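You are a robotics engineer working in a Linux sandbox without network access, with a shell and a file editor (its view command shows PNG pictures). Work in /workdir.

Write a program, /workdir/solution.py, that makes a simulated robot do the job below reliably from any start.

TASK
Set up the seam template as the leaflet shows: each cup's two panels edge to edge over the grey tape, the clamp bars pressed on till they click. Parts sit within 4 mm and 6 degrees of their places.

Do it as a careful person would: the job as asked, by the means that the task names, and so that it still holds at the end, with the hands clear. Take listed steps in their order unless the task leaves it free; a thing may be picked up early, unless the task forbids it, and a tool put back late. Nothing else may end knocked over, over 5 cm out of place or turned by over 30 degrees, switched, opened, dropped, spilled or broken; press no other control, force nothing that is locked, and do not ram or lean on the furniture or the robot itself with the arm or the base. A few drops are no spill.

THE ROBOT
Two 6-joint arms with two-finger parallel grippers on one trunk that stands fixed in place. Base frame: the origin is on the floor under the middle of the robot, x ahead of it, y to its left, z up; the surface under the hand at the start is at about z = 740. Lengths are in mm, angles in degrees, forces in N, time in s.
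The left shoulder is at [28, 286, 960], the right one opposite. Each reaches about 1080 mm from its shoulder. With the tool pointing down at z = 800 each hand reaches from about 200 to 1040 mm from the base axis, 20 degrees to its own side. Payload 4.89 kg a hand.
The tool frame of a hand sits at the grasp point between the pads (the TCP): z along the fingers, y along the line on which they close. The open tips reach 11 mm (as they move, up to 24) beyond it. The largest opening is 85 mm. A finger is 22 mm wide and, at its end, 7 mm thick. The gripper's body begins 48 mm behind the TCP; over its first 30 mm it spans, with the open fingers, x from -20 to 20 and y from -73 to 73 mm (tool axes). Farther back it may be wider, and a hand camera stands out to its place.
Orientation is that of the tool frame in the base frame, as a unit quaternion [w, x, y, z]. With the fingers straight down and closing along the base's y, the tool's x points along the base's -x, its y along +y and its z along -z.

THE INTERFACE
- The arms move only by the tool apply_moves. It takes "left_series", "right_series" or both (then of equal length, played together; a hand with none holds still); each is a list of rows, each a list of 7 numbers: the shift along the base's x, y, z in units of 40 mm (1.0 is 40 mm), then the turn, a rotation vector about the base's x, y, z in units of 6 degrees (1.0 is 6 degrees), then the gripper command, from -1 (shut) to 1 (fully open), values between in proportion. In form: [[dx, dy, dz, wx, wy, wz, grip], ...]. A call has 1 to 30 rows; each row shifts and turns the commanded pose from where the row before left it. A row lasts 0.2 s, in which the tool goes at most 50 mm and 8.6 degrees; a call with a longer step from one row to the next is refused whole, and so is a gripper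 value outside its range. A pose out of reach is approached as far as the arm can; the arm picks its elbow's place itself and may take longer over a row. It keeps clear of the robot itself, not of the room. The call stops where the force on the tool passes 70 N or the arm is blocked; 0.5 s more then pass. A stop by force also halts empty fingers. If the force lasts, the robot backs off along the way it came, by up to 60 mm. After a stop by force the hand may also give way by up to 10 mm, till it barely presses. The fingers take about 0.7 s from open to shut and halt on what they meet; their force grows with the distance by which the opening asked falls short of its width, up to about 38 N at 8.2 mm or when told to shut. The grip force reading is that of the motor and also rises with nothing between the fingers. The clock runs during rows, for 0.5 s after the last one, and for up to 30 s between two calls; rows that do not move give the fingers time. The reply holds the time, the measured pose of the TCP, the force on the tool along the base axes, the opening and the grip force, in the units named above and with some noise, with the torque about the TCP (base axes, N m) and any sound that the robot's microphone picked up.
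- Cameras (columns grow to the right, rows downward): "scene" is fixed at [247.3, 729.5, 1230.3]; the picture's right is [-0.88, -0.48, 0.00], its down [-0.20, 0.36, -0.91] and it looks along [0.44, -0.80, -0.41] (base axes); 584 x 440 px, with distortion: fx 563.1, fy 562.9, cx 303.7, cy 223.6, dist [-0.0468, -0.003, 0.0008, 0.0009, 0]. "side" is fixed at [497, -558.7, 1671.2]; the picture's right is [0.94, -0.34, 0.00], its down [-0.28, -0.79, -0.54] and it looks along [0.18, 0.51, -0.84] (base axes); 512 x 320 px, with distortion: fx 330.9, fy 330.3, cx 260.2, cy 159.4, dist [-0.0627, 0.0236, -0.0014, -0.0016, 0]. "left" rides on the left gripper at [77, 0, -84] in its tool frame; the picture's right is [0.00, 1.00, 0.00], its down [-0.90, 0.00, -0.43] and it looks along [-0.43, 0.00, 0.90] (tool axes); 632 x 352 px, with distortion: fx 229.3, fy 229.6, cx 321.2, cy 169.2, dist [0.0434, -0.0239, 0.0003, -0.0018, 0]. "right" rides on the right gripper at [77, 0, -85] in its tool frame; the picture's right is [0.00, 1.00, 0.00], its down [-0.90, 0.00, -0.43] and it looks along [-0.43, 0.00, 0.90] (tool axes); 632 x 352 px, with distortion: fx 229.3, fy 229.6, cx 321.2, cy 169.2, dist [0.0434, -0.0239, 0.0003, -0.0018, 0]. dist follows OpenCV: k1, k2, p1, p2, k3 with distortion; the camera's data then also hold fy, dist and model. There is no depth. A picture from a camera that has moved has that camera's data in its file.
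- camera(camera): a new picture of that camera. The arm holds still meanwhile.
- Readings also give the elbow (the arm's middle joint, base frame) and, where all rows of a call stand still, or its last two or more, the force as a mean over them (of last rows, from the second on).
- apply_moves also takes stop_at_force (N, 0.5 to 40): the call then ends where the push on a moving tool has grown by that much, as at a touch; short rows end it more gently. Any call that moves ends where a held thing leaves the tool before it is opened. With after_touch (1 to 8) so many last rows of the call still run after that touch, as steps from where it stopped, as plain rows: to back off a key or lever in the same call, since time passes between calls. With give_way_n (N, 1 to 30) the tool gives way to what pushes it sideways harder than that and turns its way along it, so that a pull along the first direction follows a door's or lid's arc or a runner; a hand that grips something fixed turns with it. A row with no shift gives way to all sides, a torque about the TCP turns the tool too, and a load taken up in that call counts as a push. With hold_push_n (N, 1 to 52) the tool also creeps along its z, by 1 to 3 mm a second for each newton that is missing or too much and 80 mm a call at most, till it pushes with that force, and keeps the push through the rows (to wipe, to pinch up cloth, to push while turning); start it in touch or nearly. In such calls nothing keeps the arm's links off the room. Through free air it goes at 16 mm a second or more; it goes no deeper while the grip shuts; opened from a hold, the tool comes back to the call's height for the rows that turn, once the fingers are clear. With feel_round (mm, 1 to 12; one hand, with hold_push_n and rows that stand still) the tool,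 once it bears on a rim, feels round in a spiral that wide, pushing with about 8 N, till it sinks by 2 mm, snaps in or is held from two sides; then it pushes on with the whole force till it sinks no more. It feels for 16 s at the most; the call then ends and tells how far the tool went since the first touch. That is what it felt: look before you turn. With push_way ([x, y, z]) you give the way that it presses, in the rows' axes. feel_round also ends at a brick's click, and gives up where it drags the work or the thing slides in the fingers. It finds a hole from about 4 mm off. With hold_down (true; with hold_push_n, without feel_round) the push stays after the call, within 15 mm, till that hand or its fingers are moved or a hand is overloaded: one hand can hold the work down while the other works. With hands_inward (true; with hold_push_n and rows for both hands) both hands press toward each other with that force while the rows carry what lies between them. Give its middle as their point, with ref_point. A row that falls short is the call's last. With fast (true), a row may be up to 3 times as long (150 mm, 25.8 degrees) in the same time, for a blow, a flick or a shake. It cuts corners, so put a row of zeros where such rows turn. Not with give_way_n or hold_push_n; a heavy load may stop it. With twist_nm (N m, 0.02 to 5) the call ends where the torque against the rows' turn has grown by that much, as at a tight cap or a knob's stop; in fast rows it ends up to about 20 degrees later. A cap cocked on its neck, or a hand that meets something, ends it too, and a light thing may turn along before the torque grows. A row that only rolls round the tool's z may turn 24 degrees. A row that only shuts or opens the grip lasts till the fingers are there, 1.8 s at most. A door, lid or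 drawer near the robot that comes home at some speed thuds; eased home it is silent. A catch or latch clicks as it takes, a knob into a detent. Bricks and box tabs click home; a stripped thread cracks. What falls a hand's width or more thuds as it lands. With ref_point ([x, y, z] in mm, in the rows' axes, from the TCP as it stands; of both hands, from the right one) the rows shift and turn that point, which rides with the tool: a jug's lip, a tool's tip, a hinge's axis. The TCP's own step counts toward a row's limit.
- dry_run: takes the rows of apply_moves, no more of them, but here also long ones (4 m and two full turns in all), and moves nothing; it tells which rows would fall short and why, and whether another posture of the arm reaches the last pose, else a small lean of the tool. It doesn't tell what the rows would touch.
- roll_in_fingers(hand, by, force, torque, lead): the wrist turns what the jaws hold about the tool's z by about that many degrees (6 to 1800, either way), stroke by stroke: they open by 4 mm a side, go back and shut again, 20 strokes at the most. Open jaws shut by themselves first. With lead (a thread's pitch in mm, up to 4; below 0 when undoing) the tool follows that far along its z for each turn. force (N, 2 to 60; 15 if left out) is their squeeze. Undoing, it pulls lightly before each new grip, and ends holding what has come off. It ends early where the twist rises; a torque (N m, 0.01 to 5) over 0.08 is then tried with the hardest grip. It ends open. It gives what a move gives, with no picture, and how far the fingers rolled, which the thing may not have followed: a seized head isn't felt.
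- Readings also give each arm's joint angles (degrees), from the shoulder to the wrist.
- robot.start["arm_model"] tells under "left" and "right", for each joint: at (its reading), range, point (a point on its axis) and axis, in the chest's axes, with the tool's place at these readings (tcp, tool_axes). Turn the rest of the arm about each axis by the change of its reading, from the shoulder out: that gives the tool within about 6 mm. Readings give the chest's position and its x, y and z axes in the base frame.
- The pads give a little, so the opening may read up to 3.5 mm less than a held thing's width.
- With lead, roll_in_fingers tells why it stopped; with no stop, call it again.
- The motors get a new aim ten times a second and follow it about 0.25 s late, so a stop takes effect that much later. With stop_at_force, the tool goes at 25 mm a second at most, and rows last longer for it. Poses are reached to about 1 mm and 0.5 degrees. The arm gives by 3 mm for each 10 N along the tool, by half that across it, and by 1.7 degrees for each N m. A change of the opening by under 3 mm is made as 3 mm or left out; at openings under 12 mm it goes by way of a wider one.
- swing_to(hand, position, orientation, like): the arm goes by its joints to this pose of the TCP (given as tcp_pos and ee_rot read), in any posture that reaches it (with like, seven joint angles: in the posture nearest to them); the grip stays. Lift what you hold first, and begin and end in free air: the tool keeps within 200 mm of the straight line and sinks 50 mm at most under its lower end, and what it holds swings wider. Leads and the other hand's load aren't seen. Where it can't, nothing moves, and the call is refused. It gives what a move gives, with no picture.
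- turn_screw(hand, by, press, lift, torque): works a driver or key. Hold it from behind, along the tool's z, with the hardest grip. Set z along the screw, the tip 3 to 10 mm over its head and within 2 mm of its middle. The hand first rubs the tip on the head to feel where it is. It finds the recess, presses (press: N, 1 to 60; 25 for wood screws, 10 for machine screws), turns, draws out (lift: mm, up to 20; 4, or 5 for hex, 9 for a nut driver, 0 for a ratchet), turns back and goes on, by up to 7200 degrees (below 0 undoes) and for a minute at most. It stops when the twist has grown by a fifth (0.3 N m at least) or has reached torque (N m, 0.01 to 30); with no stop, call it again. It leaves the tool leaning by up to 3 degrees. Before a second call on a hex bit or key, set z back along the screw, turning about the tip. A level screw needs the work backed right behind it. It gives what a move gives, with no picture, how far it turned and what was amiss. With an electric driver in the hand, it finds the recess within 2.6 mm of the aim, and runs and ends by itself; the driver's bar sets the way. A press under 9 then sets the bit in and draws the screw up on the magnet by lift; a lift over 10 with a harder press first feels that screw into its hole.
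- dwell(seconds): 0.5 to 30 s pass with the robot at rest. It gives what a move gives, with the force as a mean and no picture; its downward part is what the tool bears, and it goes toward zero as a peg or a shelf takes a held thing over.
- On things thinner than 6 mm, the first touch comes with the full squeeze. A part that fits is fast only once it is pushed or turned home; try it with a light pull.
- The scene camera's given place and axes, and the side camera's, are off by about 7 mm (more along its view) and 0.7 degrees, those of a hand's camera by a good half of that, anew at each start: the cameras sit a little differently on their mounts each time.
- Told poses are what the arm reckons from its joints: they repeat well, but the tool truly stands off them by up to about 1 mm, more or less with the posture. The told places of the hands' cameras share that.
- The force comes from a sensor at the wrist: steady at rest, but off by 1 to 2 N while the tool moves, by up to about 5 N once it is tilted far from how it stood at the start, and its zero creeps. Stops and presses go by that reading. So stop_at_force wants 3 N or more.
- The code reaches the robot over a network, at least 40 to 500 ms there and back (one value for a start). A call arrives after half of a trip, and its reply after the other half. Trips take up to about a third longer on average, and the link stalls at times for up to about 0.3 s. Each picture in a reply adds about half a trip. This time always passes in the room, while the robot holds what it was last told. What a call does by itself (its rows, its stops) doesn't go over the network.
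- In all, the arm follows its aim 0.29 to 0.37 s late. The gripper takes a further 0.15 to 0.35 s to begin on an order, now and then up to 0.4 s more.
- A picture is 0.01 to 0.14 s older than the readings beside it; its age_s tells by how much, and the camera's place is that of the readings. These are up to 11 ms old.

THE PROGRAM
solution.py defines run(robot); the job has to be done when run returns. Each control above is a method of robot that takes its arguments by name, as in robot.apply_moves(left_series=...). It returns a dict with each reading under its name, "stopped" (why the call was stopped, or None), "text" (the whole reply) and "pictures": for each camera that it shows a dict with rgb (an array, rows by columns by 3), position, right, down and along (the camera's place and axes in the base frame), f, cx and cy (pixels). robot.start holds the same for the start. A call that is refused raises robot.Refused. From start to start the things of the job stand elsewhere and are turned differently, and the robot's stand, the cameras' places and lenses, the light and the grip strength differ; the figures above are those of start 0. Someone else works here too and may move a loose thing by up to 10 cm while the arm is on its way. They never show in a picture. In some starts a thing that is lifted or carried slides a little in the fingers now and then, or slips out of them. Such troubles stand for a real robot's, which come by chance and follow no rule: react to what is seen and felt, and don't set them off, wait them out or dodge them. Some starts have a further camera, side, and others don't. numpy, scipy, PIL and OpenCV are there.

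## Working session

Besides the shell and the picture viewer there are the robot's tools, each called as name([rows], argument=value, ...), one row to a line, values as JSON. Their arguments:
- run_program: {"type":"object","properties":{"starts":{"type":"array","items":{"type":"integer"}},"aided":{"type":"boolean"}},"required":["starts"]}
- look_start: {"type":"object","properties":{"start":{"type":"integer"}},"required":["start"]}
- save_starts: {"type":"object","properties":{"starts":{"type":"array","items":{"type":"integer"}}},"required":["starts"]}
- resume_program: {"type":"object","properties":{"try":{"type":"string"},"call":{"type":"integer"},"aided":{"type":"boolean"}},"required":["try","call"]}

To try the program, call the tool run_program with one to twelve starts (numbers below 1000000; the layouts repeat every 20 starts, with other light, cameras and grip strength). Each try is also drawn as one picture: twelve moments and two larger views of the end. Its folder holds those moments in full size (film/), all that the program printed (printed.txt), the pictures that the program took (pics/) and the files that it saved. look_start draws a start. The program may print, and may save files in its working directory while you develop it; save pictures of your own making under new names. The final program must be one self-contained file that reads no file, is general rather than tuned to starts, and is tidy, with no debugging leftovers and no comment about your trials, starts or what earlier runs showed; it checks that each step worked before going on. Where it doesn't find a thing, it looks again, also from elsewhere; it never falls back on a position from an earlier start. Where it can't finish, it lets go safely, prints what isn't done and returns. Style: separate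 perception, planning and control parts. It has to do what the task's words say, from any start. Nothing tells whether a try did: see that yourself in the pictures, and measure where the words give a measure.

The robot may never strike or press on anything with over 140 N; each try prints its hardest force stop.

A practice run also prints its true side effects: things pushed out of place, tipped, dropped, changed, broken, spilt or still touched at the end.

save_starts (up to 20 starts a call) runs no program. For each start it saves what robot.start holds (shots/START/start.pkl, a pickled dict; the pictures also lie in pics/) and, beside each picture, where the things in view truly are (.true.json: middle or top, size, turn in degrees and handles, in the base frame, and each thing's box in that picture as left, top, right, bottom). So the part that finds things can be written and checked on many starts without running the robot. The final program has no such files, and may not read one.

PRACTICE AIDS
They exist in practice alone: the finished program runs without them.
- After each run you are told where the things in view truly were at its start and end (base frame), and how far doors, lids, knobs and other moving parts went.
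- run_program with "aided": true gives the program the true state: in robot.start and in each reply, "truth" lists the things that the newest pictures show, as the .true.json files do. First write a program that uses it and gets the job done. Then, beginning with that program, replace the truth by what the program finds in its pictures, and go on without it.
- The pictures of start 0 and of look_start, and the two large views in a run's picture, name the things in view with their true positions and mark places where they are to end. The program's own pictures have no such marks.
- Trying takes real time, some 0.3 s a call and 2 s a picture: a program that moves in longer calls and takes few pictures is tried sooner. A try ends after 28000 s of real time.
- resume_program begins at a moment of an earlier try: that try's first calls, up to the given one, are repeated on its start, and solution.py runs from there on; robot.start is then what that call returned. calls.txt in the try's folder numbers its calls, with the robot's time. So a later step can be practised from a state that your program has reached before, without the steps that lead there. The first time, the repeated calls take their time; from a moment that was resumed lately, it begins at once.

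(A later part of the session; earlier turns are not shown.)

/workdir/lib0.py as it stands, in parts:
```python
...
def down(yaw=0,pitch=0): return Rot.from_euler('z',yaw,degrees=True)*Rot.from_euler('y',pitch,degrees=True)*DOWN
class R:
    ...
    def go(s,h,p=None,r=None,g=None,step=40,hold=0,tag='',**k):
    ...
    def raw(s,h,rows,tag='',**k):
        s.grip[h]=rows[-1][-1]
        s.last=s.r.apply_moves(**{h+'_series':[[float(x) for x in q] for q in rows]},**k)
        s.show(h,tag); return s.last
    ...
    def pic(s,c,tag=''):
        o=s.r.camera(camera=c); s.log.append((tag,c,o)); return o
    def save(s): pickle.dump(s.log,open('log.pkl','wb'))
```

resume_program(try="runs/005_start0", call=84, aided=true)

```text
start 0: the program ran to its end; ended at 149 s after 39 calls; force stops 0; side effects: seams bar0 is still touched; picture: runs/006_start0/film.png
truly, at the start (base frame, mm): wide cup panel middle [795.0, 225.0, 758.0], turned -90.0 degrees; slim cup panel middle [795.0, -415.0, 758.0], turned -90.0 degrees; wide cup panel middle [795.0, 325.0, 758.0], turned -90.0 degrees; slim cup panel middle [640.0, -365.0, 758.0], turned -90.0 degrees; wide cup panel middle [640.0, 275.0, 758.0], turned -90.0 degrees; slim cup panel middle [795.0, -315.0, 758.0], turned -90.0 degrees; clamp bar middle [662.0, 60.0, 757.0], turned 0.0 degrees; clamp bar middle [662.0, -150.0, 757.0], turned 0.0 degrees; clamp bar middle [620.0, 60.0, 757.0], turned 0.0 degrees; clamp bar middle [610.0, -286.0, 757.0], turned -108.0 degrees; clamp bar middle [541.0, 102.0, 749.0], turned 176.0 degrees; clamp bar middle [578.0, -150.0, 757.0], turned 0.0 degrees; seam template board middle [720.0, -45.0, 748.0], turned -90.0 degrees; seam template middle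 [785.0, -45.0, 759.0], turned -90.0 degrees
truly, at the end (base frame, mm): wide cup panel middle [785.0, 113.0, 761.0], turned -89.0 degrees; slim cup panel middle [795.0, -415.0, 758.0], turned -90.0 degrees; wide cup panel middle [795.0, 325.0, 758.0], turned -90.0 degrees; slim cup panel middle [640.0, -365.0, 758.0], turned -90.0 degrees; wide cup panel middle [640.0, 275.0, 758.0], turned -90.0 degrees; slim cup panel middle [785.0, 62.0, 761.0], turned -85.0 degrees; clamp bar middle [785.0, 107.0, 773.0], turned 90.0 degrees; clamp bar middle [662.0, -150.0, 757.0], turned 0.0 degrees; clamp bar middle [620.0, 60.0, 757.0], turned 0.0 degrees; clamp bar middle [610.0, -286.0, 757.0], turned -108.0 degrees; clamp bar middle [541.0, 102.0, 749.0], turned 176.0 degrees; clamp bar middle [578.0, -150.0, 757.0], turned 0.0 degrees; seam template middle [785.0, -45.0, 760.0], turned -90.0 degrees; seam template board middle [720.0, -45.0, 748.0], turned -90.0 degrees; seam template leaflet middle [1021.0, -3.0, 873.0], turned -88.0 degrees
61.0]
   TRUE bar clamp bar [785.0, 107.0, 772.0] 90.0 0 [762.0, 781.0]
z16 left t 135.5 want None at [785.5, 106.9, 793.0] [0.0, 0.001, 1.0, 0.001] F [-3.4, 1.6, 14.5] T [-0.06, 0.08, 0.0] gap 12.1 37.7 stop None []
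z17 left t 136.7 want None at [785.1, 107.1, 792.6] [0.0, 0.002, 1.0, 0.0] F [-4.5, 2.0, 14.8] T [-0.03, 0.12, 0.0] gap 12.1 37.6 stop None []
   ## ['heard: snap'] ['stopped', 'text', 't', 'heard', 'truth', 'pictures']
z18 left t 137.8 want None at [785.1, 107.1, 792.6] [0.0, 0.002, 1.0, 0.0] F [-4.1, 1.8, 16.2] T [-0.05, 0.11, 0.0] gap 12.1 37.9 stop None []
   TRUE bar wide cup panel [785.0, 113.0, 758.0] -89.0 0 [756.0, 761.0]
   TRUE bar slim cup panel [785.0, 62.0, 758.0] -85.0 0 [756.0, 761.0]
   TRUE bar clamp bar [785.0, 107.0, 771.0] 90.0 0 [761.0, 780.0]
   TRUE bar wide cup panel [785.0, 113.0, 758.0] -89.0 0 [756.0, 761.0]
   TRUE bar slim cup panel [785.0, 62.0, 758.0] -85.0 0 [756.0, 761.0]
   TRUE bar clamp bar [785.0, 107.0, 771.0] 90.0 0 [761.0, 780.0]
up0 left t 139.7 want None at [785.1, 107.1, 792.6] [0.0, 0.002, 1.0, 0.0] F [-3.5, 1.4, 14.4] T [-0.01, 0.08, 0.0] gap 12.1 37.5 stop None []
up1 left t 140.9 want None at [785.2, 107.1, 792.6] [0.0, 0.002, 1.0, 0.0] F [-3.0, 1.4, 12.1] T [-0.06, 0.06, 0.0] gap 12.1 37.7 stop None []
up2 left t 142.0 want None at [785.2, 107.1, 792.6] [0.0, 0.002, 1.0, 0.0] F [-1.9, 1.3, 8.7] T [-0.07, 0.02, 0.0] gap 12.1 37.8 stop None []
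up3 left t 143.2 want None at [785.2, 107.1, 792.6] [0.0, 0.002, 1.0, 0.0] F [-1.4, 0.6, 6.5] T [-0.04, 0.0, 0.0] gap 12.1 37.4 stop None []
up4 left t 144.3 want None at [785.2, 107.2, 792.6] [0.0, 0.002, 1.0, 0.0] F [-0.2, 0.3, 2.8] T [-0.07, -0.03, 0.0] gap 12.1 37.9 stop None []
up5 left t 145.4 want None at [785.2, 107.2, 792.6] [0.0, 0.002, 1.0, 0.0] F [0.1, 0.2, 0.1] T [-0.08, -0.02, -0.01] gap 12.1 37.7 stop None []
up6 left t 146.6 want None at [785.2, 107.2, 792.6] [0.0, 0.002, 1.0, 0.0] F [0.5, 0.0, -5.2] T [-0.09, -0.03, 0.0] gap 12.1 37.6 stop None []
up7 left t 147.7 want None at [785.1, 107.1, 793.1] [0.0, 0.002, 1.0, 0.001] F [-0.5, 0.0, -7.0] T [-0.05, -0.05, 0.0] gap 12.1 37.9 stop None []
up8 left t 148.9 want None at [785.0, 106.8, 794.9] [0.0, 0.002, 1.0, 0.002] F [-0.6, -0.9, -7.7] T [0.05, -0.03, -0.01] gap 12.1 37.6 stop None []
   TRUE bar wide cup panel [785.0, 113.0, 761.0] -89.0 0 [758.0, 764.0]
   TRUE bar slim cup panel [785.0, 62.0, 761.0] -85.0 0 [758.0, 763.0]
   TRUE bar clamp bar [785.0, 107.0, 773.0] 90.0 0 [764.0, 783.0]
```

```bash
cd /workdir; d=$(ls -d runs/* | tail -1); echo $d; grep -v panel $d/printed.txt | cut -c1-175
```

```text
runs/006_start0
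 left t 112.5 want None at [784.5, 107.2, 805.0] [0.0, 0.002, 1.0, 0.001] F [0.0, 0.0, -0.2] T [-0.02, 0.0, 0.02] gap 12.1 37.9 stop None []
 left t 113.7 want None at [785.3, 107.7, 802.9] [0.0, 0.002, 1.0, 0.001] F [-0.1, 0.2, -0.2] T [-0.04, -0.02, 0.01] gap 12.1 37.5 stop None []
z0 left t 114.8 want None at [785.3, 107.5, 801.7] [0.0, 0.002, 1.0, 0.001] F [-0.3, 0.2, -0.4] T [-0.04, -0.03, 0.02] gap 12.1 37.5 stop None []
   TRUE bar clamp bar [785.0, 108.0, 780.0] 90.0 0 [771.0, 790.0]
z1 left t 116.4 want None at [785.3, 107.5, 800.9] [0.0, 0.002, 1.0, 0.001] F [-0.2, 0.1, -0.3] T [-0.03, -0.03, 0.0] gap 12.1 37.6 stop None []
z2 left t 117.5 want None at [785.2, 107.5, 799.6] [0.0, 0.002, 1.0, 0.001] F [-0.2, 0.4, -0.1] T [-0.08, -0.04, 0.02] gap 12.1 37.7 stop None []
z3 left t 118.7 want None at [785.2, 107.5, 798.6] [-0.001, 0.001, 1.0, 0.0] F [-0.4, -0.2, 0.0] T [-0.07, 0.0, 0.04] gap 12.1 38.3 stop None []
   TRUE bar clamp bar [785.0, 108.0, 777.0] 90.0 0 [767.0, 787.0]
z4 left t 120.2 want None at [785.3, 107.5, 797.8] [0.0, 0.001, 1.0, 0.0] F [-0.2, 0.5, 0.0] T [-0.09, -0.01, 0.01] gap 12.1 37.5 stop None []
z5 left t 121.4 want None at [785.3, 107.4, 796.5] [0.0, 0.001, 1.0, 0.001] F [-0.4, 0.1, 0.0] T [-0.07, -0.05, 0.03] gap 12.1 37.6 stop None []
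z6 left t 122.5 want None at [785.1, 107.3, 795.2] [0.0, 0.002, 1.0, 0.001] F [-0.3, 0.1, 0.1] T [-0.03, -0.01, 0.02] gap 12.1 37.0 stop None []
   TRUE bar clamp bar [785.0, 108.0, 774.0] 90.0 0 [764.0, 783.0]
z7 left t 124.0 want None at [785.2, 107.3, 794.5] [0.0, 0.002, 1.0, 0.001] F [0.1, 0.4, 0.0] T [-0.07, 0.03, 0.01] gap 12.1 38.0 stop None []
z8 left t 125.2 want None at [785.2, 107.4, 794.5] [0.0, 0.002, 1.0, 0.001] F [-0.3, 0.5, -0.1] T [-0.08, -0.02, 0.01] gap 12.1 37.9 stop None []
z9 left t 126.3 want None at [785.3, 107.2, 793.3] [0.0, 0.002, 1.0, 0.001] F [-0.3, 0.6, 1.9] T [-0.1, -0.02, 0.0] gap 12.1 37.5 stop None []
   TRUE bar clamp bar [785.0, 108.0, 772.0] 90.0 0 [762.0, 782.0]
z10 left t 127.9 want None at [785.4, 107.2, 793.2] [0.0, 0.002, 1.0, 0.001] F [-0.7, 0.6, 4.3] T [-0.07, -0.01, 0.0] gap 12.1 37.5 stop None []
z11 left t 129.0 want None at [785.4, 107.1, 793.2] [0.0, 0.002, 1.0, 0.001] F [-1.1, 0.7, 6.4] T [-0.06, 0.02, 0.0] gap 12.1 37.7 stop None []
z12 left t 130.2 want None at [785.5, 107.1, 793.2] [0.0, 0.002, 1.0, 0.0] F [-1.0, 0.5, 6.6] T [-0.06, 0.01, 0.0] gap 12.1 38.0 stop None []
   TRUE bar clamp bar [785.0, 107.0, 772.0] 90.0 0 [762.0, 781.0]
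z13 left t 131.7 want None at [785.5, 107.0, 793.2] [0.0, 0.001, 1.0, 0.001] F [-1.7, 1.1, 8.3] T [-0.1, 0.03, 0.01] gap 12.1 37.5 stop None []
z14 left t 132.8 want None at [785.5, 106.9, 793.1] [0.0, 0.001, 1.0, 0.001] F [-2.2, 1.1, 10.7] T [-0.06, 0.08, 0.01] gap 12.1 38.2 stop None []
z15 left t 134.0 want None at [785.5, 106.9, 793.1] [0.0, 0.001, 1.0, 0.001] F [-3.0, 1.4, 12.6] T [-0.04, 0.05, 0.01] gap 12.1 38.1 stop None []
   TRUE bar clamp bar [785.0, 107.0, 772.0] 90.0 0 [762.0, 781.0]
z16 left t 135.5 want None at [785.5, 106.9, 793.0] [0.0, 0.001, 1.0, 0.001] F [-3.4, 1.6, 14.5] T [-0.06, 0.08, 0.0] gap 12.1 37.7 stop None []
z17 left t 136.7 want None at [785.1, 107.1, 792.6] [0.0, 0.002, 1.0, 0.0] F [-4.5, 2.0, 14.8] T [-0.03, 0.12, 0.0] gap 12.1 37.6 stop None []
   ## ['heard: snap'] ['stopped', 'text', 't', 'heard', 'truth', 'pictures']
z18 left t 137.8 want None at [785.1, 107.1, 792.6] [0.0, 0.002, 1.0, 0.0] F [-4.1, 1.8, 16.2] T [-0.05, 0.11, 0.0] gap 12.1 37.9 stop None []
   TRUE bar clamp bar [785.0, 107.0, 771.0] 90.0 0 [761.0, 780.0]
   TRUE bar clamp bar [785.0, 107.0, 771.0] 90.0 0 [761.0, 780.0]
up0 left t 139.7 want None at [785.1, 107.1, 792.6] [0.0, 0.002, 1.0, 0.0] F [-3.5, 1.4, 14.4] T [-0.01, 0.08, 0.0] gap 12.1 37.5 stop None []
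up1 left t 140.9 want None at [785.2, 107.1, 792.6] [0.0, 0.002, 1.0, 0.0] F [-3.0, 1.4, 12.1] T [-0.06, 0.06, 0.0] gap 12.1 37.7 stop None []
up2 left t 142.0 want None at [785.2, 107.1, 792.6] [0.0, 0.002, 1.0, 0.0] F [-1.9, 1.3, 8.7] T [-0.07, 0.02, 0.0] gap 12.1 37.8 stop None []
up3 left t 143.2 want None at [785.2, 107.1, 792.6] [0.0, 0.002, 1.0, 0.0] F [-1.4, 0.6, 6.5] T [-0.04, 0.0, 0.0] gap 12.1 37.4 stop None []
up4 left t 144.3 want None at [785.2, 107.2, 792.6] [0.0, 0.002, 1.0, 0.0] F [-0.2, 0.3, 2.8] T [-0.07, -0.03, 0.0] gap 12.1 37.9 stop None []
up5 left t 145.4 want None at [785.2, 107.2, 792.6] [0.0, 0.002, 1.0, 0.0] F [0.1, 0.2, 0.1] T [-0.08, -0.02, -0.01] gap 12.1 37.7 stop None []
up6 left t 146.6 want None at [785.2, 107.2, 792.6] [0.0, 0.002, 1.0, 0.0] F [0.5, 0.0, -5.2] T [-0.09, -0.03, 0.0] gap 12.1 37.6 stop None []
up7 left t 147.7 want None at [785.1, 107.1, 793.1] [0.0, 0.002, 1.0, 0.001] F [-0.5, 0.0, -7.0] T [-0.05, -0.05, 0.0] gap 12.1 37.9 stop None []
up8 left t 148.9 want None at [785.0, 106.8, 794.9] [0.0, 0.002, 1.0, 0.002] F [-0.6, -0.9, -7.7] T [0.05, -0.03, -0.01] gap 12.1 37.6 stop None []
   TRUE bar clamp bar [785.0, 107.0, 773.0] 90.0 0 [764.0, 783.0]
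```

```bash
cd /workdir; grep -n -E ' (91\.5|92\.[0-9]) s' runs/005_start0/calls.txt; cat lib0.py > solution.py; cat >> solution.py <<'EOF'

def G(w): return w/42.5-1
def tr(r,h,tag,near):
    T=r.pic(h,tag)['truth']
    for t in T:
        if (np.hypot(t['centre'][0]-near[0],t['centre'][1]-near[1])<70 and 'templ' not in t['name']) or t['name']=='seam template': print('   TRUE',tag,t['name'],t['centre'],t['yaw'],t['tilt'],t['foot_top_z'])
def run(robot):
    r=R(robot)
    h='left'
    r.go(h,[789,64,800],down(5),g=G(14),hold=3)
    r.go(h,[789,64,788],down(5),step=6,hold=1)
    r.go(h,[789,64,780],down(5),step=1,stop_at_force=3)
    g=G(14)
    r.raw(h,[[0,0,-2/40,0,0,0,g]]+[[0]*6+[g]]*2,'press'); tr(r,h,'p',(785,85))
    r.raw(h,[[0,-2/40,0,0,0,0,g]]*6+[[0]*6+[g]]*2,'y-12'); tr(r,h,'p',(785,85))
    r.raw(h,[[0,0,0,0,0,-1/6,g]]*5+[[0]*6+[g]]*2,'yaw-5'); tr(r,h,'p',(785,85))
    r.raw(h,[[2/40,0,0,0,0,0,g]]*3+[[0]*6+[g]]*2,'x+6'); tr(r,h,'p',(785,85))
    r.raw(h,[[-2/40,0,0,0,0,0,g]]*3+[[0]*6+[g]]*2,'x-6'); tr(r,h,'p',(785,85))
    r.raw(h,[[0,2/40,0,0,0,0,g]]*7+[[0]*6+[g]]*2,'y+14'); tr(r,h,'p',(785,85))
    r.raw(h,[[0,0,5/40,0,0,0,g]]*6,'up'); tr(r,h,'p',(785,85))
    r.go(h,[763,-100,830],down(0),hold=2)
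    for y in (-130,-140,-150,-160,-170,-180):
        o=r.go(h,[763,y,830],down(0),step=10,hold=1,tag='R%.0f'%np.hypot(703,420-y))
        print([l for l in o['text'].split('\n') if not l.startswith(('left','right','chest','t:'))],o['left_joint angles'])
    o=r.go(h,[763,-100,830],down(0),hold=2)
    o=robot.dry_run(left_series=[[0,-3,0,0,0,0,1]]); print(o)
    r.save()
EOF
```

```text
68:68 91.5 s apply_moves
70:70 92.2 s camera
```

resume_program(try="runs/005_start0", call=68, aided=true)

```text
start 0: the program ran to its end; ended at 128 s after 26 calls; force stops 0; side effects: none; picture: runs/007_start0/film.png
truly, at the start (base frame, mm): wide cup panel middle [795.0, 225.0, 758.0], turned -90.0 degrees; slim cup panel middle [795.0, -415.0, 758.0], turned -90.0 degrees; wide cup panel middle [795.0, 325.0, 758.0], turned -90.0 degrees; slim cup panel middle [640.0, -365.0, 758.0], turned -90.0 degrees; wide cup panel middle [640.0, 275.0, 758.0], turned -90.0 degrees; slim cup panel middle [795.0, -315.0, 758.0], turned -90.0 degrees; clamp bar middle [662.0, 60.0, 757.0], turned 0.0 degrees; clamp bar middle [662.0, -150.0, 757.0], turned 0.0 degrees; clamp bar middle [620.0, 60.0, 757.0], turned 0.0 degrees; clamp bar middle [610.0, -286.0, 757.0], turned -108.0 degrees; clamp bar middle [541.0, 102.0, 749.0], turned 176.0 degrees; clamp bar middle [578.0, -150.0, 757.0], turned 0.0 degrees; seam template board middle [720.0, -45.0, 748.0], turned -90.0 degrees; seam template middle [785.0, -45.0, 759.0], turned -90.0 degrees
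truly, at the end (base frame, mm): wide cup panel middle [784.0, 115.0, 758.0], turned -87.0 degrees; slim cup panel middle [795.0, -415.0, 758.0], turned -90.0 degrees; wide cup panel middle [795.0, 325.0, 758.0], turned -90.0 degrees; slim cup panel middle [640.0, -365.0, 758.0], turned -90.0 degrees; wide cup panel middle [640.0, 275.0, 758.0], turned -90.0 degrees; slim cup panel middle [785.0, 66.0, 758.0], turned -85.0 degrees; clamp bar middle [662.0, 60.0, 757.0], turned 0.0 degrees; clamp bar middle [662.0, -150.0, 757.0], turned 0.0 degrees; clamp bar middle [620.0, 60.0, 757.0], turned 0.0 degrees; clamp bar middle [610.0, -286.0, 757.0], turned -108.0 degrees; clamp bar middle [541.0, 102.0, 749.0], turned 176.0 degrees; clamp bar middle [578.0, -150.0, 757.0], turned 0.0 degrees; seam template middle [785.0, -45.0, 759.0], turned -90.0 degrees; seam template board middle [720.0, -45.0, 748.0], turned -90.0 degrees; seam template leaflet middle [1021.0, -3.0, 873.0], turned -88.0 degrees
e tool turned by [-21.0, -21.0, 0.0] degrees about the base axes)', 'left hand would fall short': 'row 1 (row 1: joint 3 at its end (1 is at the shoulder); short by 46.0 mm and 0.0 degrees; no clear posture reaches the last pose from here; it does with the tool turned by [-21.0, -21.0, 0.0] degrees about the base axes)', 'truth': [{'name': 'wide cup panel', 'centre': [784.0, 115.0, 758.0], 'size': [55.0, 116.0, 5.0], 'yaw': -87.0, 'tilt': 0, 'foot_top_z': [756.0, 761.0]}, {'name': 'slim cup panel', 'centre': [795.0, -415.0, 758.0], 'size': [41.0, 116.0, 5.0], 'yaw': -90.0, 'tilt': 0, 'foot_top_z': [756.0, 761.0]}, {'name': 'wide cup panel', 'centre': [795.0, 325.0, 758.0], 'size': [55.0, 116.0, 5.0], 'yaw': -90.0, 'tilt': 0, 'foot_top_z': [756.0, 761.0]}, {'name': 'slim cup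 panel', 'centre': [640.0, -365.0, 758.0], 'size': [41.0, 116.0, 5.0], 'yaw': -90.0, 'tilt': 0, 'foot_top_z': [756.0, 761.0]}, {'name': 'wide cup panel', 'centre': [640.0, 275.0, 758.0], 'size': [55.0, 116.0, 5.0], 'yaw': -90.0, 'tilt': 0, 'foot_top_z': [756.0, 761.0]}, {'name': 'slim cup panel', 'centre': [785.0, 66.0, 758.0], 'size': [41.0, 116.0, 5.0], 'yaw': -85.0, 'tilt': 0, 'foot_top_z': [756.0, 761.0]}, {'name': 'clamp bar', 'centre': [662.0, 60.0, 757.0], 'size': [16.0, 166.0, 19.0], 'yaw': 0.0, 'tilt': 0, 'foot_top_z': [748.0, 767.0]}, {'name': 'clamp bar', 'centre': [662.0, -150.0, 757.0], 'size': [16.0, 166.0, 19.0], 'yaw': 0.0, 'tilt': 0, 'foot_top_z': [748.0, 767.0]}, {'name': 'clamp bar', 'centre': [620.0, 60.0, 757.0], 'size': [16.0, 166.0, 19.0], 'yaw': 0.0, 'tilt': 0, 'foot_top_z': [748.0, 767.0]}, {'name': 'clamp bar', 'centre': [610.0, -286.0, 757.0], 'size': [16.0, 166.0, 19.0], 'yaw': -108.0, 'tilt': 0, 'foot_top_z': [748.0, 767.0]}, {'name': 'clamp bar', 'centre': [541.0, 102.0, 749.0], 'size': [16.0, 166.0, 19.0], 'yaw': 176.0, 'tilt': 0, 'foot_top_z': [740.0, 759.0]}, {'name': 'clamp bar', 'centre': [578.0, -150.0, 757.0], 'size': [16.0, 166.0, 19.0], 'yaw': 0.0, 'tilt': 0, 'foot_top_z': [748.0, 767.0]}, {'name': 'seam template', 'centre': [785.0, -45.0, 759.0], 'size': [390.0, 180.0, 22.0], 'yaw': -90.0, 'tilt': 0, 'foot_top_z': [748.0, 770.0]}, {'name': 'seam template board', 'centre': [720.0, -45.0, 748.0], 'size': [860.0, 320.0, 16.0], 'yaw': -90.0, 'tilt': 0, 'foot_top_z': [740.0, 756.0]}, {'name': 'seam template leaflet', 'centre': [1021.0, -3.0, 873.0], 'size': [420.0, 193.0, 265.0], 'yaw': -88.0, 'tilt': 0, 'foot_top_z': [740.0, 1005.0]}], 'pictures': {}}
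```

```bash
cd /workdir; d=$(ls -d runs/* | tail -1); echo $d; cat $d/printed.txt | cut -c1-330 | head -44
```

```text
runs/007_start0
 left t 93.2 want [789  64 800] at [788.8, 63.9, 799.6] [-0.001, -0.042, 0.999, 0.001] F [-0.1, -0.1, 0.0] T [-0.01, 0.0, 0.02] gap 14.0 0.0 stop None []
 left t 94.8 want [789  64 788] at [789.3, 64.0, 787.9] [0.0, -0.046, 0.999, 0.0] F [0.1, 0.2, 0.2] T [-0.03, 0.01, 0.02] gap 14.0 0.0 stop None []
 left t 96.8 want [789  64 780] at [789.3, 64.1, 785.1] [0.0, -0.046, 0.999, 0.0] F [-0.2, 0.1, 0.5] T [0.0, -0.03, 0.0] gap 14.0 0.0 stop stopped in row 6 (left hand): the force on the tool changed by as much as was asked; the commanded pose now lies on the row's line, as far along as the tool got []
press left t 98.3 want None at [789.3, 64.1, 785.0] [0.0, -0.046, 0.999, 0.0] F [-1.2, 0.6, 4.0] T [-0.03, 0.01, 0.01] gap 14.0 0.1 stop None []
   TRUE p wide cup panel [785.0, 113.0, 758.0] -89.0 0 [756.0, 761.0]
   TRUE p slim cup panel [785.0, 62.0, 758.0] -85.0 0 [756.0, 761.0]
   TRUE p seam template [785.0, -45.0, 759.0] -90.0 0 [748.0, 770.0]
y-12 left t 101.3 want None at [789.8, 53.3, 785.4] [0.0, -0.046, 0.999, 0.002] F [-0.4, 2.5, 4.2] T [-0.02, -0.05, 0.01] gap 14.0 0.1 stop None []
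   TRUE p wide cup panel [785.0, 113.0, 758.0] -89.0 0 [756.0, 761.0]
   TRUE p slim cup panel [786.0, 52.0, 758.0] -85.0 0 [756.0, 761.0]
   TRUE p seam template [785.0, -45.0, 759.0] -90.0 0 [748.0, 770.0]
yaw-5 left t 104.0 want None at [789.7, 52.2, 785.4] [0.003, -0.001, 1.0, -0.001] F [-1.6, 0.0, 3.9] T [-0.05, 0.06, 0.04] gap 14.0 0.1 stop None []
   TRUE p wide cup panel [785.0, 113.0, 758.0] -89.0 0 [756.0, 761.0]
   TRUE p slim cup panel [786.0, 52.0, 758.0] -85.0 0 [756.0, 761.0]
   TRUE p seam template [785.0, -45.0, 759.0] -90.0 0 [748.0, 770.0]
x+6 left t 106.4 want None at [795.2, 51.9, 785.1] [0.001, -0.001, 1.0, -0.001] F [-2.3, -0.2, 3.4] T [-0.01, 0.04, 0.02] gap 14.0 0.0 stop None []
   TRUE p wide cup panel [785.0, 113.0, 758.0] -89.0 0 [756.0, 761.0]
   TRUE p slim cup panel [791.0, 52.0, 758.0] -85.0 0 [756.0, 761.0]
   TRUE p seam template [785.0, -45.0, 759.0] -90.0 0 [748.0, 770.0]
x-6 left t 108.7 want None at [790.6, 52.3, 785.3] [0.003, 0.0, 1.0, -0.001] F [2.0, 0.3, 3.1] T [0.04, -0.01, -0.02] gap 14.0 0.0 stop None []
   TRUE p wide cup panel [785.0, 113.0, 758.0] -89.0 0 [756.0, 761.0]
   TRUE p slim cup panel [787.0, 52.0, 758.0] -85.0 0 [756.0, 761.0]
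   TRUE p seam template [785.0, -45.0, 759.0] -90.0 0 [748.0, 770.0]
y+14 left t 111.8 want None at [789.5, 65.3, 785.0] [0.002, -0.001, 1.0, -0.002] F [-0.5, -2.0, 2.9] T [-0.01, -0.02, 0.01] gap 14.0 0.0 stop None []
   TRUE p wide cup panel [784.0, 115.0, 758.0] -87.0 0 [756.0, 761.0]
   TRUE p slim cup panel [786.0, 65.0, 758.0] -85.0 0 [756.0, 761.0]
   TRUE p seam template [785.0, -45.0, 759.0] -90.0 0 [748.0, 770.0]
up left t 114.4 want None at [788.9, 66.4, 813.0] [0.002, -0.001, 1.0, -0.001] F [-0.2, -0.1, -0.4] T [0.01, -0.04, 0.01] gap 14.0 0.1 stop None []
   TRUE p wide cup panel [784.0, 115.0, 758.0] -87.0 0 [756.0, 761.0]
   TRUE p slim cup panel [785.0, 66.0, 758.0] -85.0 0 [756.0, 761.0]
   TRUE p seam template [785.0, -45.0, 759.0] -90.0 0 [748.0, 770.0]
 left t 117.1 want [ 763 -100  830] at [762.8, -100.6, 830.1] [0.002, 0.0, 1.0, -0.001] F [-0.1, 0.3, -0.4] T [-0.05, -0.01, 0.01] gap 14.0 0.0 stop None []
R893 left t 118.8 want [ 763 -130  830] at [763.0, -129.2, 829.8] [-0.004, 0.0, 1.0, 0.001] F [-0.4, 0.2, -0.1] T [-0.04, -0.05, 0.0] gap 14.0 0.1 stop None []
[] [29.3, 68.2, 0.0, 28.4, 96.1, 89.8, 29.3]
R899 left t 120.4 want [ 763 -140  830] at [763.8, -140.4, 830.0] [-0.001, 0.0, 1.0, 0.003] F [-0.1, 0.3, 0.1] T [-0.06, -0.01, 0.02] gap 14.0 0.0 stop None []
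[] [30.0, 70.2, 0.0, 24.4, 94.4, 90.3, 30.1]
R905 left t 121.7 want [ 763 -150  830] at [762.3, -150.4, 830.4] [0.002, 0.0, 1.0, -0.001] F [0.0, 0.5, -0.6] T [-0.08, 0.02, 0.0] gap 14.0 0.2 stop None []
[] [30.6, 71.3, 0.0, 22.3, 93.8, 90.0, 30.6]
R911 left t 123.1 want [ 763 -160  830] at [763.2, -160.3, 830.0] [0.002, 0.0, 1.0, -0.001] F [-0.1, 0.2, -0.3] T [-0.03, -0.01, -0.01] gap 14.0 0.0 stop None []
[] [31.1, 74.1, 0.0, 16.6, 90.9, 90.0, 31.1]
R918 left t 124.4 want [ 763 -170  830] at [763.4, -169.4, 830.5] [-0.003, 0.0, 1.0, -0.001] F [0.2, 0.7, -0.1] T [-0.1, 0.04, -0.02] gap 14.0 0.0 stop None []
[] [31.5, 80.1, 0.0, 4.1, 83.9, 89.8, 31.5]
R924 left t 125.8 want [ 763 -180  830] at [761.6, -174.1, 829.5] [0.001, 0.0, 1.0, -0.001] F [0.1, 0.2, 0.0] T [-0.04, 0.02, 0.0] gap 14.0 0.1 stop None []
[] [31.9, 80.7, 0.0, 3.1, 83.9, 89.9, 31.9]
```

```bash
cd /workdir; cat lib0.py > solution.py; cat >> solution.py <<'EOF'

def G(w): return w/42.5-1
def tr(r,h,tag,near):
    T=r.pic(h,tag)['truth']
    print('   TRUE',[(t['centre'],t['yaw']) for t in T if (np.hypot(t['centre'][0]-near[0],t['centre'][1]-near[1])<70 and 'templ' not in t['name'])])
def run(robot):
    r=R(robot)
    h='left'
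    g=G(50)
    r.go(h,[789,66,800],down(-85),g=g,hold=3)
    r.go(h,[789,66,785],down(-85),step=6,hold=1)
    r.go(h,[789,66,775],down(-85),step=1,stop_at_force=3)
    r.raw(h,[[0,0,-2/40,0,0,0,g]]+[[0]*6+[g]]*2,'press'); tr(r,h,'p',(785,85))
    r.raw(h,[[0,-2/40,0,0,0,0,g]]*6+[[0]*6+[g]]*2,'y-12'); tr(r,h,'p',(785,85))
    r.raw(h,[[0,0,0,0,0,-1/6,g]]*5+[[0]*6+[g]]*2,'yaw-5'); tr(r,h,'p',(785,85))
    r.raw(h,[[0,0,0,0,0,-1/6,g]]*5+[[0]*6+[g]]*2,'yaw-5'); tr(r,h,'p',(785,85))
    r.raw(h,[[2/40,0,0,0,0,0,g]]*3+[[0]*6+[g]]*2,'x+6'); tr(r,h,'p',(785,85))
    r.raw(h,[[-2/40,0,0,0,0,0,g]]*3+[[0]*6+[g]]*2,'x-6'); tr(r,h,'p',(785,85))
    r.raw(h,[[0,2/40,0,0,0,1/6,g]]*5+[[0]*6+[g]]*2,'y+10 yaw+5'); tr(r,h,'p',(785,85))
    r.raw(h,[[0,0,5/40,0,0,0,g]]*6,'up'); tr(r,h,'p',(785,85))
    r.save()
EOF
```

```text
(no output)
```

resume_program(try="runs/005_start0", call=68, aided=true)

```text
start 0: the program ran to its end; ended at 120 s after 19 calls; force stops 0; side effects: none; picture: runs/008_start0/film.png
truly, at the start (base frame, mm): wide cup panel middle [795.0, 225.0, 758.0], turned -90.0 degrees; slim cup panel middle [795.0, -415.0, 758.0], turned -90.0 degrees; wide cup panel middle [795.0, 325.0, 758.0], turned -90.0 degrees; slim cup panel middle [640.0, -365.0, 758.0], turned -90.0 degrees; wide cup panel middle [640.0, 275.0, 758.0], turned -90.0 degrees; slim cup panel middle [795.0, -315.0, 758.0], turned -90.0 degrees; clamp bar middle [662.0, 60.0, 757.0], turned 0.0 degrees; clamp bar middle [662.0, -150.0, 757.0], turned 0.0 degrees; clamp bar middle [620.0, 60.0, 757.0], turned 0.0 degrees; clamp bar middle [610.0, -286.0, 757.0], turned -108.0 degrees; clamp bar middle [541.0, 102.0, 749.0], turned 176.0 degrees; clamp bar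 middle [578.0, -150.0, 757.0], turned 0.0 degrees; seam template board middle [720.0, -45.0, 748.0], turned -90.0 degrees; seam template middle [785.0, -45.0, 759.0], turned -90.0 degrees
truly, at the end (base frame, mm): wide cup panel middle [784.0, 115.0, 758.0], turned -88.0 degrees; slim cup panel middle [795.0, -415.0, 758.0], turned -90.0 degrees; wide cup panel middle [795.0, 325.0, 758.0], turned -90.0 degrees; slim cup panel middle [640.0, -365.0, 758.0], turned -90.0 degrees; wide cup panel middle [640.0, 275.0, 758.0], turned -90.0 degrees; slim cup panel middle [789.0, 63.0, 758.0], turned -83.0 degrees; clamp bar middle [662.0, 60.0, 757.0], turned 0.0 degrees; clamp bar middle [662.0, -150.0, 757.0], turned 0.0 degrees; clamp bar middle [620.0, 60.0, 757.0], turned 0.0 degrees; clamp bar middle [610.0, -286.0, 757.0], turned -108.0 degrees; clamp bar middle [541.0, 102.0, 749.0], turned 176.0 degrees; clamp bar middle [578.0, -150.0, 757.0], turned 0.0 degrees; seam template middle [785.0, -45.0, 759.0], turned -90.0 degrees; seam template board middle [720.0, -45.0, 748.0], turned -90.0 degrees; seam template leaflet middle [1021.0, -3.0, 873.0], turned -88.0 degrees
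 left t 95.2 want [789  66 800] at [788.8, 66.2, 800.2] [-0.001, 0.675, 0.738, -0.001] F [-0.1, 0.2, -0.4] T [-0.03, -0.01, 0.01] gap 50.0 0.0 stop None []
 left t 97.0 want [789  66 785] at [789.2, 65.3, 784.7] [-0.001, 0.675, 0.738, -0.001] F [-0.1, 0.2, -0.1] T [-0.04, -0.02, 0.01] gap 50.0 0.1 stop None []
 left t 99.1 want [789  66 775] at [788.8, 65.8, 782.0] [0.0, 0.675, 0.738, 0.003] F [-0.1, -0.1, 0.6] T [-0.06, 0.02, 0.0] gap 50.0 0.1 stop stopped in row 7 (left hand): the force on the tool changed by as much as was asked; the commanded pose now lies on the row's line, as far along as the tool got []
press left t 100.7 want None at [788.9, 65.8, 781.9] [0.0, 0.676, 0.737, 0.002] F [-0.5, 0.4, 3.6] T [-0.08, 0.09, -0.01] gap 50.0 0.5 stop None []
   TRUE [([785.0, 114.0, 758.0], -89.0), ([785.0, 63.0, 758.0], -85.0)]
y-12 left t 103.6 want None at [789.2, 55.1, 782.2] [0.0, 0.676, 0.737, 0.003] F [-0.8, 2.9, 4.3] T [-0.08, 0.08, -0.06] gap 50.0 0.6 stop None []
   TRUE [([785.0, 114.0, 758.0], -89.0), ([786.0, 52.0, 758.0], -85.0)]
yaw-5 left t 106.3 want None at [789.4, 53.0, 781.9] [0.001, 0.706, 0.708, 0.0] F [-0.5, -1.2, 4.1] T [-0.03, 0.09, 0.09] gap 50.0 1.5 stop None []
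   TRUE [([785.0, 114.0, 758.0], -89.0), ([786.0, 52.0, 758.0], -86.0)]
yaw-5 left t 109.1 want None at [789.1, 52.9, 781.9] [0.002, 0.737, 0.676, 0.001] F [-1.8, -2.0, 4.4] T [-0.02, 0.12, 0.08] gap 50.4 1.4 stop None []
   TRUE [([785.0, 114.0, 758.0], -89.0), ([786.0, 53.0, 758.0], -87.0)]
x+6 left t 111.4 want None at [793.9, 53.6, 781.8] [0.001, 0.738, 0.675, 0.001] F [-3.0, 0.2, 4.3] T [-0.06, 0.12, 0.03] gap 50.4 1.9 stop None []
   TRUE [([785.0, 114.0, 758.0], -89.0), ([791.0, 54.0, 758.0], -88.0)]
x-6 left t 113.8 want None at [789.9, 54.1, 781.7] [0.004, 0.738, 0.675, 0.004] F [1.9, 0.0, 3.9] T [-0.03, 0.0, 0.0] gap 50.4 1.3 stop None []
   TRUE [([785.0, 114.0, 758.0], -89.0), ([790.0, 54.0, 758.0], -88.0)]
y+10 yaw+5 left t 116.5 want None at [789.3, 62.9, 781.7] [0.003, 0.707, 0.707, 0.001] F [0.3, -2.3, 3.4] T [0.04, 0.02, 0.02] gap 50.0 0.3 stop None []
   TRUE [([784.0, 114.0, 758.0], -88.0), ([790.0, 62.0, 758.0], -83.0)]
up left t 119.0 want None at [788.6, 63.7, 810.2] [0.002, 0.708, 0.706, 0.001] F [-0.4, 0.2, -0.4] T [-0.05, -0.04, -0.01] gap 50.0 0.1 stop None []
   TRUE [([784.0, 115.0, 758.0], -88.0), ([789.0, 63.0, 758.0], -83.0)]
```

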